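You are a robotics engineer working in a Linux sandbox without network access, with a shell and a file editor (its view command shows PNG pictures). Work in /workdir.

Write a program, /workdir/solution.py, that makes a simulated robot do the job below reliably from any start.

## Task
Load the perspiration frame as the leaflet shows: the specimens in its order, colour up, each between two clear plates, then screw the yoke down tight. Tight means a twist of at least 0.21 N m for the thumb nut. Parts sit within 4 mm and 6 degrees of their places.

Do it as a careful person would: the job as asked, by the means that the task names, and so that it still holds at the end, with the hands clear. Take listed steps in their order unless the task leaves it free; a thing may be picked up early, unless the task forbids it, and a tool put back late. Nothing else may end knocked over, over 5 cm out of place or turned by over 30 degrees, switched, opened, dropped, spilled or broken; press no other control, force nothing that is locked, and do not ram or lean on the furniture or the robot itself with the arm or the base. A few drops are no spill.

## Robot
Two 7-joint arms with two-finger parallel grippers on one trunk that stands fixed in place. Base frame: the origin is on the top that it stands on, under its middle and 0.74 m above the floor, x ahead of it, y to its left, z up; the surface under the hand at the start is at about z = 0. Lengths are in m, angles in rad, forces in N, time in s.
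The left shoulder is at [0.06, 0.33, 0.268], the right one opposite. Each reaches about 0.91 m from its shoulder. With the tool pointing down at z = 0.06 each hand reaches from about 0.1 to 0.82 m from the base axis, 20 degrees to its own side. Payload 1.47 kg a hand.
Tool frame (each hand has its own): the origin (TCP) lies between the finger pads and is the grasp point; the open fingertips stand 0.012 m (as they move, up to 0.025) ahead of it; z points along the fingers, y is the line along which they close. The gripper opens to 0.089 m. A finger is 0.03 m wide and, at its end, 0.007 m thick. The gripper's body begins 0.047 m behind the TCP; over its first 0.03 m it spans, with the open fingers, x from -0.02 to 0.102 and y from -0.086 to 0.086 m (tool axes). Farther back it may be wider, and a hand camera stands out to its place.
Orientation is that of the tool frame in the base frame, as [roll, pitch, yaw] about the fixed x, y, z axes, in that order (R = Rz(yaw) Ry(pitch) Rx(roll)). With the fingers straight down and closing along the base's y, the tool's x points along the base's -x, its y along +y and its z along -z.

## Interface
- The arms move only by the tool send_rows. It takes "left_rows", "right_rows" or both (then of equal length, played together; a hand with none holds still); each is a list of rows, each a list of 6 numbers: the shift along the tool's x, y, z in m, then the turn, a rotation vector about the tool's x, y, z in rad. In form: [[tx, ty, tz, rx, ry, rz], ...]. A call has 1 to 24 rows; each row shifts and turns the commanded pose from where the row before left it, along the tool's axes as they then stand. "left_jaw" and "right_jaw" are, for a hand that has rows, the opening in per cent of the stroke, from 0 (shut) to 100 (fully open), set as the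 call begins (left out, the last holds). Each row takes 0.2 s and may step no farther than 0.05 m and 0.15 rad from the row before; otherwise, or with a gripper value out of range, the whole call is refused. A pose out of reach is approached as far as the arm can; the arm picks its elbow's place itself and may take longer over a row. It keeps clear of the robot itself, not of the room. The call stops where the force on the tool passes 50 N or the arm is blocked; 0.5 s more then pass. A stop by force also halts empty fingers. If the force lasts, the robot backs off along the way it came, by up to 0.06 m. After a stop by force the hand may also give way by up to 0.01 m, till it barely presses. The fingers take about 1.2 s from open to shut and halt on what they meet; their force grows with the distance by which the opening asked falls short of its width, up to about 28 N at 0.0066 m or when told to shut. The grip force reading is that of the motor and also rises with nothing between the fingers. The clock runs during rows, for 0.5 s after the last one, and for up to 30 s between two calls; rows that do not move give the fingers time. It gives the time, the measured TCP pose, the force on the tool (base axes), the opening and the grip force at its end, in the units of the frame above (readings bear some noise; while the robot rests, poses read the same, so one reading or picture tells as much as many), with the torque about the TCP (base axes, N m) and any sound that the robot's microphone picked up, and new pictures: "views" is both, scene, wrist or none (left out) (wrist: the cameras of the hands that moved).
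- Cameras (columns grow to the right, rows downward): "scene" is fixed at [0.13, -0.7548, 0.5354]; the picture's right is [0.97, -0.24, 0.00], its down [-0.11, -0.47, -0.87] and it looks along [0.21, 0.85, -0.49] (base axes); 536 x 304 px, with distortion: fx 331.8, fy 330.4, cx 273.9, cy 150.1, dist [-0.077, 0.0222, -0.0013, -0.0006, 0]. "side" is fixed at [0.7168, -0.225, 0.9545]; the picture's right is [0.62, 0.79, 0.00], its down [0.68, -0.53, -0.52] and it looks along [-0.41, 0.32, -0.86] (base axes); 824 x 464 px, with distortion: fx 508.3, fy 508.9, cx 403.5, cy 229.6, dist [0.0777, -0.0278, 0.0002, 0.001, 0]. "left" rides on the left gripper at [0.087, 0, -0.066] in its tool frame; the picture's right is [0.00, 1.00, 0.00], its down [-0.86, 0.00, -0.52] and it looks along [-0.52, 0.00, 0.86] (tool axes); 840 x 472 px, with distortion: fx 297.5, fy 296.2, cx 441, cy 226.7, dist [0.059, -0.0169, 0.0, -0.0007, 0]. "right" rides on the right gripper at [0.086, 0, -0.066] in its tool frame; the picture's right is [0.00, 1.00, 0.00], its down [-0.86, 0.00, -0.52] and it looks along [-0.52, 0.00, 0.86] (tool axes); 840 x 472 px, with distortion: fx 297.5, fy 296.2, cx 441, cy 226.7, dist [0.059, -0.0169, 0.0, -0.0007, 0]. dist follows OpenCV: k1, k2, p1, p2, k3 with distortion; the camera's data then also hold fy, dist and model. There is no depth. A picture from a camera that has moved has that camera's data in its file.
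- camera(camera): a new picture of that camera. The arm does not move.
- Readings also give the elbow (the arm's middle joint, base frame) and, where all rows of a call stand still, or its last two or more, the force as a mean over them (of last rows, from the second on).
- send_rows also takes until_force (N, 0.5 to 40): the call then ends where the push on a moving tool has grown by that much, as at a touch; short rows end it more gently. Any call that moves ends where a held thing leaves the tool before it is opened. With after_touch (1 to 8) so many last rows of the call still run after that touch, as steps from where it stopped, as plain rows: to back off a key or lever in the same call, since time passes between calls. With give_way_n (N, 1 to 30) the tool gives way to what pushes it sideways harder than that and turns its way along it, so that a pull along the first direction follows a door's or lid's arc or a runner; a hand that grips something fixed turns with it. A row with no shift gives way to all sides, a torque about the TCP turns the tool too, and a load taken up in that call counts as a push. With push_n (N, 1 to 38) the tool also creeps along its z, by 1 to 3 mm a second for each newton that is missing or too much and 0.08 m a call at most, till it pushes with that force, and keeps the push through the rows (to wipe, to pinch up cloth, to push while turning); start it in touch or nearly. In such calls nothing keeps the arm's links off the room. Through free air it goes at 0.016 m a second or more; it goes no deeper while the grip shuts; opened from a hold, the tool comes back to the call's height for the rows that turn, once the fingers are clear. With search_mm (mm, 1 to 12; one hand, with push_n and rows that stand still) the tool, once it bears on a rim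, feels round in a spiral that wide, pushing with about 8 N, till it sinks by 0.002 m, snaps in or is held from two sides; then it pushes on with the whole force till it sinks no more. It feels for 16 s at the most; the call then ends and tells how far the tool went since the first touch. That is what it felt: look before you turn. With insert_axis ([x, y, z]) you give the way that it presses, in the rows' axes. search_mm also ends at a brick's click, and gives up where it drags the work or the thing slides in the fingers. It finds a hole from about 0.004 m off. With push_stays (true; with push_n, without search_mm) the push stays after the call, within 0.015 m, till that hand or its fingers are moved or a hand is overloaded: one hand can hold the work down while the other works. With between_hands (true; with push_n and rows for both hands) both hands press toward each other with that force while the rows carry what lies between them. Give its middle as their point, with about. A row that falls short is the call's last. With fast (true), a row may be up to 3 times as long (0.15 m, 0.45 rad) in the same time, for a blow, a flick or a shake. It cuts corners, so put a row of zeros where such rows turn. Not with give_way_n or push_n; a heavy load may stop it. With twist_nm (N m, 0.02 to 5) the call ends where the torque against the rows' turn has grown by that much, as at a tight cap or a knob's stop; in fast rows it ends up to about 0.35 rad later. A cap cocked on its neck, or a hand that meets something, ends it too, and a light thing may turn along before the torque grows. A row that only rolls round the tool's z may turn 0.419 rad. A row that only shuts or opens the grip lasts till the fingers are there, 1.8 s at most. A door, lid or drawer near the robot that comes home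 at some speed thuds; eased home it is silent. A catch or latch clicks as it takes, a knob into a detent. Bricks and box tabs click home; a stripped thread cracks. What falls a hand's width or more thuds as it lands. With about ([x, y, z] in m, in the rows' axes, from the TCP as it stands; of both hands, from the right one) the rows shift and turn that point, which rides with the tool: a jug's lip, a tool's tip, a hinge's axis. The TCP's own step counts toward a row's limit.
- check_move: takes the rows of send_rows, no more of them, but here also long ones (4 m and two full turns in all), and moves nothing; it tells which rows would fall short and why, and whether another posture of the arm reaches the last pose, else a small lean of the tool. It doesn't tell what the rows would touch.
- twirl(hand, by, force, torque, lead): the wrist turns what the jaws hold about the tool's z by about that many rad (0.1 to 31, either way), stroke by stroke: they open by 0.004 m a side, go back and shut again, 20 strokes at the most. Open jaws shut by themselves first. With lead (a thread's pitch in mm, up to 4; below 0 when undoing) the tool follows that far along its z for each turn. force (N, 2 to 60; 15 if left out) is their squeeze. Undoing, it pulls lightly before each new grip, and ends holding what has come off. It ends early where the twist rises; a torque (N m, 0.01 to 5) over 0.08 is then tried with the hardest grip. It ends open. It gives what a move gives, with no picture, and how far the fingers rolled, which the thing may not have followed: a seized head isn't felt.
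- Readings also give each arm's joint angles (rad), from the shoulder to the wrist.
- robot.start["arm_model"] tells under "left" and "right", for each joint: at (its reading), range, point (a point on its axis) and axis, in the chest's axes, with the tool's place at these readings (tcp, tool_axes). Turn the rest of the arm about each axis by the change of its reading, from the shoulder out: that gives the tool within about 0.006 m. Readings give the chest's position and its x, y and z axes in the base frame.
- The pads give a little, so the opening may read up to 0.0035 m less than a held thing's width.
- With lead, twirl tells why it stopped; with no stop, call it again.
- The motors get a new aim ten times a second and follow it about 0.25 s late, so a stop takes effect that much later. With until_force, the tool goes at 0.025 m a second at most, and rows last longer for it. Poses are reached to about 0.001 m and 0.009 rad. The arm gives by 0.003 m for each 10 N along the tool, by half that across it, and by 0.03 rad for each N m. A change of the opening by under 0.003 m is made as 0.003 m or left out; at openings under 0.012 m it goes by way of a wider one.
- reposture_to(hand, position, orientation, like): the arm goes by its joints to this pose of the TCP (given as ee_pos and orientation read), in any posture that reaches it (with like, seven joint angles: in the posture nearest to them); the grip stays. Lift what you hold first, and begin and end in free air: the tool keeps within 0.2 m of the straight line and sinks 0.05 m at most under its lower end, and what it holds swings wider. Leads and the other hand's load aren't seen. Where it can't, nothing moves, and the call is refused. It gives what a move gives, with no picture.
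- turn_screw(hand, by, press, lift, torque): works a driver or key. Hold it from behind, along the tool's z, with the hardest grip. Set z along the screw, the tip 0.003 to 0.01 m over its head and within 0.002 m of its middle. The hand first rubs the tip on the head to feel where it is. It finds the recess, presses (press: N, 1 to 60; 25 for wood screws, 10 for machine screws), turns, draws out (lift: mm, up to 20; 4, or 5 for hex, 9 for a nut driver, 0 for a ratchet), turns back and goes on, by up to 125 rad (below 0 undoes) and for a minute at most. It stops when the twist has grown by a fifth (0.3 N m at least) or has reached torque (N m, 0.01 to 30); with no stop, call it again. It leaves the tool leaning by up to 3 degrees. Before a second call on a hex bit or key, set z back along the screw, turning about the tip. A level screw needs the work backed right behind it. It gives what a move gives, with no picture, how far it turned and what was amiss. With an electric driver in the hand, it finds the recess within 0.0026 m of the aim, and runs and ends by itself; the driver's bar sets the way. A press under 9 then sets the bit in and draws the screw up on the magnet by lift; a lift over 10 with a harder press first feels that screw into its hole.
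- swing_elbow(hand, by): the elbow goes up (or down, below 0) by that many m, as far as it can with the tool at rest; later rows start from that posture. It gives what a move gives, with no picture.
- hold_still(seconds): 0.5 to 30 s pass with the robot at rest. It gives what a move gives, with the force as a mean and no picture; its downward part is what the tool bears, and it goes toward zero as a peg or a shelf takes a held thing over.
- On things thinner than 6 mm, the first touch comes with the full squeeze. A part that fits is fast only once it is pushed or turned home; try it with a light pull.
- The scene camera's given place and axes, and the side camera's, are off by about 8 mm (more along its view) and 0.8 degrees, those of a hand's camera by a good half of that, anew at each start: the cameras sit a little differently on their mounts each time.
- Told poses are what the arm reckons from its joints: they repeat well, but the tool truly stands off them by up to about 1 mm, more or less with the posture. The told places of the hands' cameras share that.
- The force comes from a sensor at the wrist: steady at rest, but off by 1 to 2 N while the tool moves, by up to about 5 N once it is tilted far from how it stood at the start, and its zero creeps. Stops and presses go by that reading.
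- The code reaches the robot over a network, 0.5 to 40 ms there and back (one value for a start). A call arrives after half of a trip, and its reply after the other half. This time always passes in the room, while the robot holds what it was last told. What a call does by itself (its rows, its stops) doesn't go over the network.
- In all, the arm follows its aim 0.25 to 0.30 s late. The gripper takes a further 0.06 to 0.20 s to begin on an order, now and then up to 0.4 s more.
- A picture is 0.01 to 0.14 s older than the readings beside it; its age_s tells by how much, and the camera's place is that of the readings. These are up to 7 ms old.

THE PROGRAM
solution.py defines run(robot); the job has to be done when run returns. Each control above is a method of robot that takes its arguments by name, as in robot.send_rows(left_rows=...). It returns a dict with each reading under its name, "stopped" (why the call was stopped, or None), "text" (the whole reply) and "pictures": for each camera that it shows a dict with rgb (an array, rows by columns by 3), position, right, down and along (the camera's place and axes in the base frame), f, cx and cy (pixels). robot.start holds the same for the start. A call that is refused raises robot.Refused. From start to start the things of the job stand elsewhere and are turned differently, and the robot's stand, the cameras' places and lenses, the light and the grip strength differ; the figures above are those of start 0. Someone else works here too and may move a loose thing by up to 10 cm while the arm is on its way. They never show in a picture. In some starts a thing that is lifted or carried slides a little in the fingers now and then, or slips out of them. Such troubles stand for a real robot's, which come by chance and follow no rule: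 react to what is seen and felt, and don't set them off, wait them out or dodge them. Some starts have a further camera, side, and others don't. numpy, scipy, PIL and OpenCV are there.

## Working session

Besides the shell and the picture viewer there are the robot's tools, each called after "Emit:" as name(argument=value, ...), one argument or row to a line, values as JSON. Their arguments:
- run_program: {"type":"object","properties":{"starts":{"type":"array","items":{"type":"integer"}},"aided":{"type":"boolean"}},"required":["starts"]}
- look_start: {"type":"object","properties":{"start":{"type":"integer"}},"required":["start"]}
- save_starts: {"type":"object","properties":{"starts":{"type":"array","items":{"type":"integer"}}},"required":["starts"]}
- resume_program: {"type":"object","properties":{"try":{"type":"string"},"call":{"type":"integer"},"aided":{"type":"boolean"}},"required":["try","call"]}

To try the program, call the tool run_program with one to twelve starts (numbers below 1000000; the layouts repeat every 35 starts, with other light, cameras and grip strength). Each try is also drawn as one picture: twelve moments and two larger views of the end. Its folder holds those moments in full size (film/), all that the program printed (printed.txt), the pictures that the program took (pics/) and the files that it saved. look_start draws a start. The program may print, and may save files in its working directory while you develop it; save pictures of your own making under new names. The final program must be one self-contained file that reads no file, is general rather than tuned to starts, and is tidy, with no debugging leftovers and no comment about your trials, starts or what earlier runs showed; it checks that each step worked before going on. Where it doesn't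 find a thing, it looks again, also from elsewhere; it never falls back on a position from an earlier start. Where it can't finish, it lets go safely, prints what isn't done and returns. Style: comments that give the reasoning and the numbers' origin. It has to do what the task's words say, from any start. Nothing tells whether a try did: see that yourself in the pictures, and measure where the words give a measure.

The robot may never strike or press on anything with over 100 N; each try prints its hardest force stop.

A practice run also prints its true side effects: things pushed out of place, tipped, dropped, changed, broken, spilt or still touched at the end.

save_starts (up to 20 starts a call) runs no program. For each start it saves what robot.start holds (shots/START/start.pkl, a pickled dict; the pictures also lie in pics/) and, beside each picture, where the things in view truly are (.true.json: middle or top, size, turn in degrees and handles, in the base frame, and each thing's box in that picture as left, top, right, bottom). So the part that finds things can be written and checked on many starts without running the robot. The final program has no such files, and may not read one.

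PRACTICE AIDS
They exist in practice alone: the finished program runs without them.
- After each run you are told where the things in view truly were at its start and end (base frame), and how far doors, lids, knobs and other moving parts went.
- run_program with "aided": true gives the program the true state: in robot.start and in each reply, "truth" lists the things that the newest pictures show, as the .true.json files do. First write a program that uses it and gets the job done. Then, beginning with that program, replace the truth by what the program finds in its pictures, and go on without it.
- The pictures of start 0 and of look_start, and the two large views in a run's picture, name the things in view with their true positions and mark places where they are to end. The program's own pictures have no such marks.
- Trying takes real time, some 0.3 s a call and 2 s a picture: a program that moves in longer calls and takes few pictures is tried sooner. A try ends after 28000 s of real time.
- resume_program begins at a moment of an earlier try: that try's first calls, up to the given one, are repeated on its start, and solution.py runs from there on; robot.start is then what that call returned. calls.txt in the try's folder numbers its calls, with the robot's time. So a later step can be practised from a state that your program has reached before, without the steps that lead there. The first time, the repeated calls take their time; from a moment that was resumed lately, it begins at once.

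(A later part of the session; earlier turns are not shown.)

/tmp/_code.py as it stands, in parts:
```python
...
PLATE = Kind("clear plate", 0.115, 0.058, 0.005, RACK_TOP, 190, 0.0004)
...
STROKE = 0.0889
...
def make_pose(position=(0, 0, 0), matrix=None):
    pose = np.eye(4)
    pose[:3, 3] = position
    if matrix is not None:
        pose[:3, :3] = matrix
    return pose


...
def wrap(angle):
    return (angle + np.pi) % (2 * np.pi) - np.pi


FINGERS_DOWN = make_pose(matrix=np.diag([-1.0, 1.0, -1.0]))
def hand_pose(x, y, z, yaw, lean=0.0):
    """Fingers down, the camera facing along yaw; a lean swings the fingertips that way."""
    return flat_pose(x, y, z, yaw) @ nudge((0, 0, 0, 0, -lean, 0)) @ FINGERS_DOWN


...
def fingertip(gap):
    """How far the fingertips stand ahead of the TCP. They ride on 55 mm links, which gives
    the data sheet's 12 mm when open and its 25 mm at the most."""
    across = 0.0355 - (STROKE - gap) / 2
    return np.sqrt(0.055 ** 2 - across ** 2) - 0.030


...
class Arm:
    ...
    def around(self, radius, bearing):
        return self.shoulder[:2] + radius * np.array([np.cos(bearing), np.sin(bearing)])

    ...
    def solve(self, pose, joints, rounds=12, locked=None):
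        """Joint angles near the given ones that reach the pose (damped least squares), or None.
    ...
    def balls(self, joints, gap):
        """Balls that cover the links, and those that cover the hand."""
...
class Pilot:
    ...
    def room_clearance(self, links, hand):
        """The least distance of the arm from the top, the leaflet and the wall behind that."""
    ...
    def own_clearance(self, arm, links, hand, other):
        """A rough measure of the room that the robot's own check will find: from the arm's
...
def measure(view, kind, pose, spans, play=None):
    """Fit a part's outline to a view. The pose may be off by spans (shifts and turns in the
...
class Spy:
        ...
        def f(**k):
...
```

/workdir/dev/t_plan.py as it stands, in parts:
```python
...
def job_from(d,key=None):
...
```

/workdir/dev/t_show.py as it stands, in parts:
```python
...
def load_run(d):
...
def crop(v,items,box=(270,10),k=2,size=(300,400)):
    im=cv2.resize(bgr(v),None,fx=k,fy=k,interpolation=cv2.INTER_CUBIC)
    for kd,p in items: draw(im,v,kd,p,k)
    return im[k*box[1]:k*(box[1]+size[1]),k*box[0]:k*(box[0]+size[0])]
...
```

```bash
cd /workdir; cat > dev/t_map.py <<'E'
import sys; sys.path.insert(0,'/workdir/dev')
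from t_plan import *
job=job_from('runs/021_start2'); P=job.pilot; arm=P.arms[0]; P.leaflet=None
other=np.vstack(P.arms[1].balls(P.arms[1].joints,STROKE))[:1]
rng=np.random.default_rng(0)
for r in (.13,.15,.17,.19,.205,.22,.25):
  for z in (.033,.14):
    pose=hand_pose(*arm.around(r,0),z,np.pi); S=[]
    for j3 in (0,.3,.6,.9,1.2,1.5,1.9,2.4):
        found=[]
        for k in range(25):
            seed=rng.uniform(arm.low,arm.high); seed[2]=j3; seed[3]=2.5; seed[1]=rng.uniform(-1.5,1)
            q=arm.solve(pose,seed,40,locked=2)
            if q is None: continue
            q=np.array([wrap(x) if i!=3 else x%(2*np.pi) for i,x in enumerate(q)])
            if all(np.abs(q-f).max()>.1 for f in found): found.append(q)
        for q in found:
            sl=np.minimum(q-arm.low,arm.high-q)[:6]; l,h=arm.balls(q,.072)
            if sl.min()>0 and P.room_clearance(l,h)>0: S.append('  %s sl %.2f(J%d) own %.3f room %.2f'%(q[:6],sl.min(),sl.argmin()+1,P.own_clearance(arm,l,h,other),P.room_clearance(l,h)))
    print('r',r,'z',z); print('\n'.join(S))
E
python3 dev/t_map.py | cut -c1-100
```

```text
r 0.13 z 0.033
  [-0.37 -0.18  0.3   2.92 -3.01 -0.4 ] sl 0.05(J5) own -0.012 room 0.14
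  [-0.78 -0.23  0.6   2.93 -2.82 -0.42] sl 0.22(J4) own -0.013 room 0.14
  [-1.23 -0.39  0.9   2.99 -2.47 -0.5 ] sl 0.17(J4) own -0.013 room 0.14
  [-1.63 -0.9   1.2   3.1  -1.97 -0.92] sl 0.05(J4) own -0.013 room 0.14
  [-1.78 -1.63  1.5   3.15 -1.64 -1.63] sl 0.01(J4) own -0.013 room 0.14
  [-1.48  0.99  1.9   3.11  1.92 -1.  ] sl 0.05(J4) own -0.013 room 0.14
  [-2.16  0.28  2.4   2.95  2.69 -0.44] sl 0.21(J4) own -0.013 room 0.14
r 0.13 z 0.14
  [-0.48 -0.59  0.3   2.82 -2.93 -0.9 ] sl 0.12(J5) own -0.013 room 0.24
  [-0.64 -1.74  0.6   3.12  0.6   1.75] sl 0.03(J4) own -0.013 room 0.15
  [-1.03 -0.77  0.6   2.86 -2.66 -1.02] sl 0.30(J4) own -0.013 room 0.24
  [-2.22  1.94  2.4   3.08 -0.76  1.98] sl 0.07(J4) own -0.013 room 0.09
  [-1.76  1.01  2.4   2.9   2.48 -1.2 ] sl 0.25(J4) own -0.013 room 0.24
r 0.15 z 0.033
  [-0.69 -0.14  0.6   2.85 -2.94 -0.41] sl 0.11(J5) own 0.007 room 0.14
  [-1.09 -0.22  0.9   2.88 -2.73 -0.43] sl 0.28(J4) own 0.007 room 0.14
  [-1.58 -0.66  1.2   3.   -2.09 -0.72] sl 0.16(J4) own 0.007 room 0.14
  [-1.79 -1.6   1.5   3.08 -1.64 -1.6 ] sl 0.06(J6) own 0.007 room 0.14
  [-1.51  0.79  1.9   3.02  2.   -0.83] sl 0.14(J4) own 0.007 room 0.14
  [-2.27  0.16  2.4   2.86  2.87 -0.41] sl 0.18(J5) own 0.007 room 0.14
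r 0.15 z 0.14
  [ 0.   -1.37  0.    3.14 -0.    1.38] sl 0.02(J4) own 0.002 room 0.23
  [-0.27 -1.41  0.3   3.13  0.3   1.42] sl 0.03(J4) own 0.005 room 0.22
  [-0.44 -0.49  0.3   2.76 -2.96 -0.87] sl 0.10(J5) own 0.007 room 0.24
  [-0.93 -0.63  0.6   2.78 -2.72 -0.94] sl 0.34(J5) own 0.007 room 0.24
  [-0.59 -1.55  0.6   3.1   0.6   1.59] sl 0.06(J4) own 0.007 room 0.20
  [-1.73 -1.35  0.9   2.91 -2.27 -1.49] sl 0.17(J6) own 0.006 room 0.23
  [-1.94  0.79  2.4   2.81  2.56 -1.05] sl 0.34(J4) own 0.007 room 0.24
  [-2.33  1.7   2.4   3.07 -0.75  1.75] sl 0.09(J4) own 0.007 room 0.16
r 0.17 z 0.033
  [-0.97 -0.08  0.9   2.78 -2.98 -0.41] sl 0.08(J5) own 0.027 room 0.14
  [-1.36 -0.18  1.2   2.8  -2.74 -0.44] sl 0.31(J5) own 0.028 room 0.14
  [-1.44 -0.27  1.2   2.84 -2.56 -0.47] sl 0.32(J4) own 0.026 room 0.14
  [-1.8  -1.56  1.5   3.   -1.64 -1.57] sl 0.09(J6) own 0.027 room 0.14
  [-1.67  0.27  1.9   2.83  2.56 -0.47] sl 0.33(J4) own 0.028 room 0.14
  [-1.58  0.44  1.9   2.89  2.3  -0.57] sl 0.27(J4) own 0.026 room 0.14
  [-2.35  0.07  2.4   2.78  3.03 -0.41] sl 0.03(J5) own 0.027 room 0.14
r 0.17 z 0.14
  [-0.   -1.21  0.    3.1  -0.    1.25] sl 0.06(J4) own 0.014 room 0.24
  [-0.27 -1.24  0.3   3.09  0.3   1.29] sl 0.07(J4) own 0.016 room 0.24
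  [-0.41 -0.4   0.3   2.69 -2.99 -0.84] sl 0.07(J5) own 0.027 room 0.24
  [-0.57 -1.37  0.6   3.06  0.59  1.44] sl 0.10(J4) own 0.025 room 0.23
  [-0.85 -0.51  0.6   2.71 -2.78 -0.89] sl 0.27(J5) own 0.027 room 0.24
  [-1.15 -1.89  0.9   2.98  0.95  1.99] sl 0.13(J2) own -0.085 room 0.10
  [-1.27 -2.02  0.9   2.96  0.98  2.13] sl 0.00(J2) own -0.071 room 0.07
  [-1.44 -0.91  0.9   2.79 -2.4  -1.15] sl 0.37(J4) own 0.008 room 0.24
  [-2.05  0.62  2.4   2.73  2.64 -0.95] sl 0.41(J5) own 0.027 room 0.24
  [-2.38  1.5   2.4   3.04 -0.74  1.58] sl 0.12(J4) own 0.027 room 0.21
r 0.19 z 0.033
  [-0.72 -0.97  1.2   3.13  1.19  0.97] sl 0.03(J4) own 0.004 room 0.14
  [-0.88 -1.61  1.5   3.1   1.5   1.61] sl 0.06(J4) own -0.043 room 0.14
  [-1.64 -0.15  1.5   2.73 -2.78 -0.44] sl 0.27(J5) own 0.047 room 0.14
  [-1.43  0.08  1.5   2.72  2.95 -0.43] sl 0.10(J5) own 0.047 room 0.14
  [-1.82 -1.49  1.5   2.93 -1.66 -1.51] sl 0.15(J6) own 0.047 room 0.14
  [-1.68 -0.2   1.5   2.74 -2.67 -0.46] sl 0.38(J5) own 0.048 room 0.14
  [-2.27  2.04  1.5   3.1  -1.66  2.04] sl 0.02(J2) own 0.012 room 0.05
  [-2.4   1.02  1.9   3.13 -1.23  1.03] sl 0.03(J4) own 0.005 room 0.14
r 0.19 z 0.14
  [-0.   -1.06  0.    3.06 -0.    1.15] sl 0.10(J4) own 0.027 room 0.24
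  [-0.27 -1.09  0.3   3.05  0.29  1.18] sl 0.11(J4) own 0.029 room 0.24
  [-0.38 -0.32  0.3   2.63 -3.01 -0.83] sl 0.04(J5) own 0.047 room 0.24
  [-0.57 -1.22  0.6   3.02  0.58  1.31] sl 0.14(J4) own 0.036 room 0.24
  [-0.78 -0.4   0.6   2.64 -2.85 -0.86] sl 0.21(J5) own 0.047 room 0.24
  [-1.29 -0.66  0.9   2.69 -2.53 -0.99] sl 0.47(J4) own 0.047 room 0.24
  [-1.   -1.59  0.9   2.96  0.91  1.7 ] sl 0.20(J4) own -0.066 room 0.19
  [-2.15  0.47  2.4   2.65  2.74 -0.89] sl 0.32(J5) own 0.047 room 0.24
  [-2.41  1.33  2.4   3.   -0.72  1.43] sl 0.16(J4) own 0.043 room 0.23
r 0.205 z 0.033
  [-0.36 -0.54  0.6   3.15  0.61  0.54] sl 0.01(J4) own -0.001 room 0.14
  [-0.57 -0.63  0.9   3.12  0.88  0.64] sl 0.04(J4) own 0.008 room 0.14
  [-0.85  0.08  0.9   2.66  3.   -0.44] sl 0.05(J5) own 0.062 room 0.14
  [-1.11  0.11  1.2   2.67  2.89 -0.44] sl 0.16(J5) own 0.062 room 0.14
  [-0.79 -0.85  1.2   3.08  1.15  0.88] sl 0.08(J4) own 0.013 room 0.14
  [-1.32  0.22  1.5   2.7   2.65 -0.48] sl 0.41(J5) own 0.062 room 0.14
  [-1.77 -0.41  1.5   2.75 -2.32 -0.58] sl 0.41(J4) own 0.062 room 0.14
  [-0.97 -1.58  1.5   3.05  1.5   1.59] sl 0.11(J4) own -0.068 room 0.14
  [-1.84 -1.39  1.5   2.87 -1.69 -1.42] sl 0.24(J6) own 0.058 room 0.14
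  [-2.33  0.91  1.9   3.08 -1.2   0.93] sl 0.08(J4) own 0.020 room 0.14
  [-2.   -0.12  1.9   2.67 -2.87 -0.45] sl 0.18(J5) own 0.062 room 0.14
  [-2.69  0.58  2.4   3.14 -0.74  0.58] sl 0.02(J4) own 0.003 room 0.14
  [-2.44 -0.06  2.4   2.66 -3.04 -0.44] sl 0.02(J5) own 0.062 room 0.14
r 0.205 z 0.14
  [-0.   -0.96  0.    3.02 -0.    1.08] sl 0.14(J4) own 0.037 room 0.24
  [-0.36 -0.26  0.3   2.58 -3.04 -0.82] sl 0.02(J5) own 0.062 room 0.24
  [-0.27 -0.99  0.3   3.01  0.28  1.12] sl 0.15(J4) own 0.040 room 0.24
  [-0.56 -1.1   0.6   2.99  0.56  1.23] sl 0.17(J4) own 0.047 room 0.24
  [-0.74 -0.32  0.6   2.58 -2.9  -0.84] sl 0.15(J5) own 0.062 room 0.24
  [-0.96 -1.44  0.9   2.93  0.89  1.56] sl 0.22(J4) own -0.056 room 0.22
  [-1.2  -0.51  0.9   2.62 -2.64 -0.92] sl 0.41(J5) own 0.062 room 0.24
  [-2.2   0.38  2.4   2.59  2.81 -0.86] sl 0.25(J5) own 0.062 room 0.24
  [-2.42  1.21  2.4   2.97 -0.71  1.34] sl 0.19(J4) own 0.053 room 0.24
r 0.22 z 0.033
  [-0.   -0.42  0.    3.12 -0.    0.44] sl 0.04(J4) own 0.006 room 0.14
  [-0.19 -0.43  0.3   3.12  0.28  0.45] sl 0.04(J4) own 0.008 room 0.14
  [-0.4  -0.46  0.6   3.1   0.56  0.5 ] sl 0.06(J4) own 0.013 room 0.14
  [-0.55  0.1   0.6   2.61  3.01 -0.45] sl 0.05(J5) own 0.077 room 0.14
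  [-0.82  0.13  0.9   2.61  2.91 -0.46] sl 0.15(J5) own 0.077 room 0.14
  [-0.62 -0.54  0.9   3.07  0.82  0.59] sl 0.08(J4) own 0.021 room 0.14
  [-0.85 -0.75  1.2   3.04  1.1   0.79] sl 0.12(J4) own 0.026 room 0.14
  [-1.06  0.19  1.2   2.63  2.74 -0.47] sl 0.31(J5) own 0.077 room 0.14
  [-1.05 -1.55  1.5   2.99  1.5   1.56] sl 0.17(J4) own -0.084 room 0.14
  [-1.26  0.36  1.5   2.68  2.4  -0.56] sl 0.48(J4) own 0.077 room 0.14
  [-2.05 -0.21  1.9   2.63 -2.71 -0.48] sl 0.34(J5) own 0.077 room 0.14
  [-2.26  0.8   1.9   3.03 -1.15  0.84] sl 0.13(J4) own 0.034 room 0.14
  [-2.46 -0.11  2.4   2.61 -2.96 -0.45] sl 0.09(J5) own 0.077 room 0.14
  [-2.64  0.49  2.4   3.09 -0.68  0.53] sl 0.07(J4) own 0.017 room 0.14
r 0.22 z 0.14
  [-0.   -0.87  0.    2.98 -0.    1.03] sl 0.18(J4) own 0.049 room 0.24
  [-0.27 -0.89  0.3   2.97  0.27  1.06] sl 0.19(J4) own 0.051 room 0.24
  [-0.71 -0.25  0.6   2.53 -2.95 -0.83] sl 0.10(J5) own 0.077 room 0.24
  [-0.57 -1.    0.6   2.95  0.54  1.16] sl 0.21(J4) own 0.057 room 0.24
  [-1.12 -0.38  0.9   2.55 -2.75 -0.87] sl 0.30(J5) own 0.077 room 0.24
  [-0.94 -1.3   0.9   2.91  0.87  1.45] sl 0.25(J4) own -0.046 room 0.24
  [-2.25  0.29  2.4   2.54  2.88 -0.84] sl 0.18(J5) own 0.077 room 0.24
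  [-2.42  1.1   2.4   2.93 -0.68  1.26] sl 0.23(J4) own 0.063 room 0.24
r 0.25 z 0.033
  [-0.   -0.29  0.    3.02  0.    0.41] sl 0.14(J4) own 0.036 room 0.14
  [-0.23 -0.29  0.3   3.02  0.21  0.41] sl 0.14(J4) own 0.038 room 0.14
  [-0.26  0.17  0.3   2.5   3.03 -0.48] sl 0.02(J5) own 0.107 room 0.14
  [-0.47 -0.32  0.6   3.01  0.43  0.44] sl 0.15(J4) own 0.041 room 0.14
  [-0.52  0.19  0.6   2.51  2.91 -0.49] sl 0.15(J5) own 0.107 room 0.14
  [-0.78  0.24  0.9   2.52  2.75 -0.5 ] sl 0.30(J5) own 0.107 room 0.14
  [-0.7  -0.39  0.9   2.99  0.67  0.5 ] sl 0.17(J4) own 0.047 room 0.14
  [-0.94 -0.55  1.2   2.95  0.95  0.64] sl 0.21(J4) own 0.057 room 0.14
  [-1.01  0.33  1.2   2.55  2.52 -0.55] sl 0.53(J5) own 0.107 room 0.14
  [-1.18 -1.41  1.5   2.89  1.46  1.43] sl 0.27(J4) own -0.080 room 0.14
  [-1.2   0.66  1.5   2.64  2.08 -0.78] sl 0.52(J4) own 0.107 room 0.14
  [-2.17  0.59  1.9   2.95 -1.    0.68] sl 0.21(J4) own 0.059 room 0.14
  [-2.11 -0.36  1.9   2.56 -2.48 -0.56] sl 0.58(J5) own 0.107 room 0.14
  [-2.5  -0.21  2.4   2.51 -2.84 -0.49] sl 0.21(J5) own 0.107 room 0.14
  [-2.56  0.35  2.4   3.   -0.54  0.46] sl 0.16(J4) own 0.043 room 0.14
r 0.25 z 0.14
  [-0.   -0.7   0.    2.9  -0.    0.94] sl 0.26(J4) own 0.073 room 0.24
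  [-0.28 -0.72  0.3   2.89  0.24  0.96] sl 0.26(J4) own 0.074 room 0.24
  [-0.65 -0.12  0.6   2.43 -3.05 -0.82] sl 0.01(J5) own 0.107 room 0.24
  [-0.57 -0.82  0.6   2.88  0.5   1.05] sl 0.28(J4) own 0.071 room 0.24
  [-0.99 -0.17  0.9   2.43 -2.96 -0.83] sl 0.09(J5) own 0.107 room 0.24
  [-0.91 -1.06  0.9   2.84  0.8   1.26] sl 0.32(J4) own -0.020 room 0.24
  [-1.83 -1.15  1.2   2.58 -2.1  -1.41] sl 0.25(J6) own 0.063 room 0.24
  [-1.48 -0.44  1.2   2.46 -2.62 -0.92] sl 0.44(J5) own 0.108 room 0.24
  [-2.33  0.14  2.4   2.43  3.01 -0.82] sl 0.04(J5) own 0.107 room 0.25
  [-2.42  0.9   2.4   2.86 -0.63  1.12] sl 0.30(J4) own 0.084 room 0.24
```

```bash
cd /workdir; python3 dev/t_eval.py | grep clear | cut -c1-175
```

```text
1 45 size clear  [ 0.54  0.26 -0.09  0.33  0.11 -0.28] 0.88 [ 0.58  0.27 -0.14] 0.88
1 52 aim  clear  1st tilt 1 loose [-0.94 -0.3   1.44 -1.44] 0.7 tight [-1.13 -0.28  0.15  0.07] 0.52 true [-1.76 -0.65 -0.89] relerr [-0.19  0.37] [-0.38  0.4 ] 1.0
1 60 aim  clear  re  tilt 0 loose [-0.99 -0.34  1.08 -1.01] 0.79 tight [-1.13 -0.3   0.13  0.09] 0.58 true [-1.48  0.22 -0.08] relerr [-0.52 -0.32] [-0.66 -0.28] 1.0
1 68 aim  clear  re  tilt 0 loose [-0.9  -0.34  1.63 -1.69] 0.65 tight [-1.12 -0.28  0.11  0.1 ] 0.54 true [-1.46 -0.93 -0.49] relerr [-0.21  0.75] [-0.44  0.82] 1.0
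1 79 aim  clear  re  tilt 1 loose [-0.89 -0.28  1.68 -1.22] 0.65 tight [-0.99 -0.21  0.36  0.1 ] 0.5 true [-2.03 -0.42 -0.49] relerr [0.35 0.44] [0.25 0.52] 1.0
1 89 aim  clear  re  tilt 3 loose [-0.74 -0.3   2.41  0.16] 0.63 tight [ 0.06  0.2   1.04 -0.5 ] 0.3 true [-1.22 -0.69 -2.49] relerr [-0.13  0.66] [0.67 1.16] 1.0
3 42 size clear  [-0.44 -0.17  1.95  0.08  0.16 -0.19] 0.96 [-0.    0.06  0.39] 0.5
3 50 aim  clear  1st tilt 0 loose [-1.11 -0.14  0.27 -1.05] 0.94 tight [-1.37 -0.21  0.69 -0.64] 0.76 true [-2.03 -1.17  2.22] relerr [ 1.4  -0.29] [ 1.14 -0.37] 1.0
3 64 aim  clear  re  tilt 2 loose [-1.12 -0.09  0.32 -0.09] 0.96 tight [-1.1  -0.07  0.27 -0.1 ] 0.94 true [-1.95 -1.1  -0.43] relerr [1.38 0.12] [1.39 0.15] 1.0
3 104 size clear  [-0.35 -0.01  0.05  0.02  0.14 -0.2 ] 0.92 [-0.31 -0.02 -0.07] 0.92
3 111 aim  clear  1st tilt 0 loose [-1.59 -0.64 -0.27  0.04] 0.95 tight [-1.61 -0.6  -0.26  0.04] 0.91 true [-1.18 -1.58 -1.09] relerr [ 0.12 -0.14] [ 0.09 -0.1 ] 1.0
5 43 size clear  [ 0.45  0.76  0.04 -0.32  0.11  0.46] 0.85 [ 0.49  0.76 -0.05] 0.83
5 50 aim  clear  1st tilt 1 loose [-1.83  0.86 -1.19  0.43] 0.98 tight [-1.86  0.85 -1.1   0.4 ] 0.96 true [-2.44 -0.08 -1.7 ] relerr [0.72 0.32] [0.69 0.31] 1.0
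5 61 aim  clear  re  tilt 4 loose [-1.05  0.38 -2.16  2.34] 0.9 tight [-0.7   0.36 -0.15  0.01] 0.5 true [-2.31 -0.33 -5.33] relerr [1.17 0.01] [ 1.56 -0.01] 1.0
5 105 size clear  [ 0.57  0.96  0.01 -0.2   0.13  0.45] 0.85 [ 0.62  0.97 -0.08] 0.9
5 112 aim  clear  1st tilt 1 loose [-0.91  0.31 -1.43 -1.12] 0.86 tight [-1.75  0.86  0.04 -0.07] 0.95 true [-2.54  0.64 -0.79] relerr [ 1.59 -1.08] [ 0.74 -0.53] 1.0
5 121 aim  clear  re  tilt 1 loose [-0.94  0.31 -1.36 -0.81] 0.86 tight [-1.69  0.78  0.03  0.17] 0.96 true [-2.55 -0.51 -1.24] relerr [ 1.49 -0.07] [0.76 0.39] 1.0
5 129 aim  clear  re  tilt 3 loose [-1.08  0.34 -1.06  0.52] 0.95 tight [-2.47  0.42 -0.59  0.11] 0.77 true [-1.91  0.1  -2.53] relerr [ 0.91 -0.46] [-0.47 -0.37] 1.0
5 137 aim  clear  re  tilt 1 loose [-1.03  0.35 -1.03  0.78] 0.92 tight [-2.46  0.39 -0.63  0.27] 0.79 true [-1.71 -0.26 -0.78] relerr [0.8  0.08] [-0.64  0.12] 1.0
5 146 aim  clear  re  tilt 2 loose [-1.04  0.27 -0.98  1.42] 0.9 tight [-0.78  0.29  0.04  0.01] 0.56 true [-2.51  0.22 -1.67] relerr [ 1.49 -0.59] [ 1.75 -0.58] 1.0
6 45 size clear  [-1.78  1.02 -0.18 -0.02  0.1  -0.01] 0.85 [-1.77  1.01 -0.21] 0.85
6 52 aim  clear  1st tilt 0 loose [-1.44  0.53 -0.55  0.26] 0.93 tight [-1.45  0.53 -0.54  0.25] 0.93 true [-1.3  -0.58 -0.89] relerr [-0.78 -0.09] [-0.79 -0.09] 1.0
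6 131 size clear  [-0.87  1.05 -0.1  -0.2   0.03 -0.  ] 0.88 [-0.88  1.05 -0.08] 0.88
6 138 aim  clear  1st tilt 0 loose [-2.28  0.54 -0.57  0.02] 0.91 tight [-2.33  0.53 -0.49  0.05] 0.91 true [-2.05 -0.87 -0.99] relerr [-0.89  0.53] [-0.93  0.52] 1.0
6 147 aim  clear  re  tilt 1 loose [-2.3   0.54 -0.34  1.27] 0.96 tight [-4.67  0.36  0.09  0.25] 0.5 true [-2.05 -0.47 -2.09] relerr [-0.58 -0.03] [-2.95 -0.18] 1.0
6 157 aim  clear  re  tilt 2 loose [-2.36  0.53 -0.06  2.84] 0.95 tight [-1.09 -0.06  0.13  0.02] 0.48 true [-2.5  -0.58 -2.25] relerr [-0.57  0.06] [ 0.68 -0.54] 1.0
7 44 size clear  [-1.25 -0.18  0.56  0.07 -0.1   0.15] 0.88 [-1.2  -0.18  0.41] 0.88
7 51 aim  clear  1st tilt 0 loose [-1.63 -0.26  0.51 -0.06] 0.92 tight [-1.59 -0.27  0.43 -0.08] 0.92 true [-0.49 -0.37  0.02] relerr [-1.08  0.89] [-1.04  0.88] 1.0
7 90 size clear  [-0.19 -0.33  0.46  0.05 -0.18  0.28] 0.83 [-0.17 -0.34  0.36] 0.85
7 97 aim  clear  1st tilt 0 loose [-2.5  -0.26 -0.1  -0.26] 0.9 tight [-2.56 -0.26 -0.04 -0.17] 0.9 true [-1.69 -0.27 -0.59] relerr [-0.26  0.56] [-0.32  0.56] 1.0
7 140 size clear  [-0.05  0.43  0.47  0.19 -0.29 -0.05] 0.92 [-0.09  0.43  0.39] 0.94
7 147 aim  clear  1st tilt 0 loose [-1.72 -0.25 -0.01 -0.29] 0.9 tight [-1.77 -0.24  0.04 -0.19] 0.9 true [-1.13 -0.18 -0.38] relerr [-0.83  0.18] [-0.89  0.19] 1.0
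```

```bash
cd /workdir; python3 - <<'E'
import sys; sys.path.insert(0,'dev')
from t_eval import *
ims=[]
for s,n in((1,52),(1,68),(5,112)):
    v=load_run(f'runs/021_start{s}')[n]; kind=PLATE
    p0=v.tool@make_pose((0,0,fingertip(kind.width)-.0005),FINGERS_DOWN[:3,:3])
    q,sup=measure(v,kind,p0,(.012,0,.004,0,.2,0),(0,.002,0,.01,.02,.02))
    ims.append(crop(v,[(kind,q)],box=(290,20),k=2,size=(290,400)))
cv2.imwrite('view/a.png',np.hstack(ims))
E
```

```text
(no output)
```

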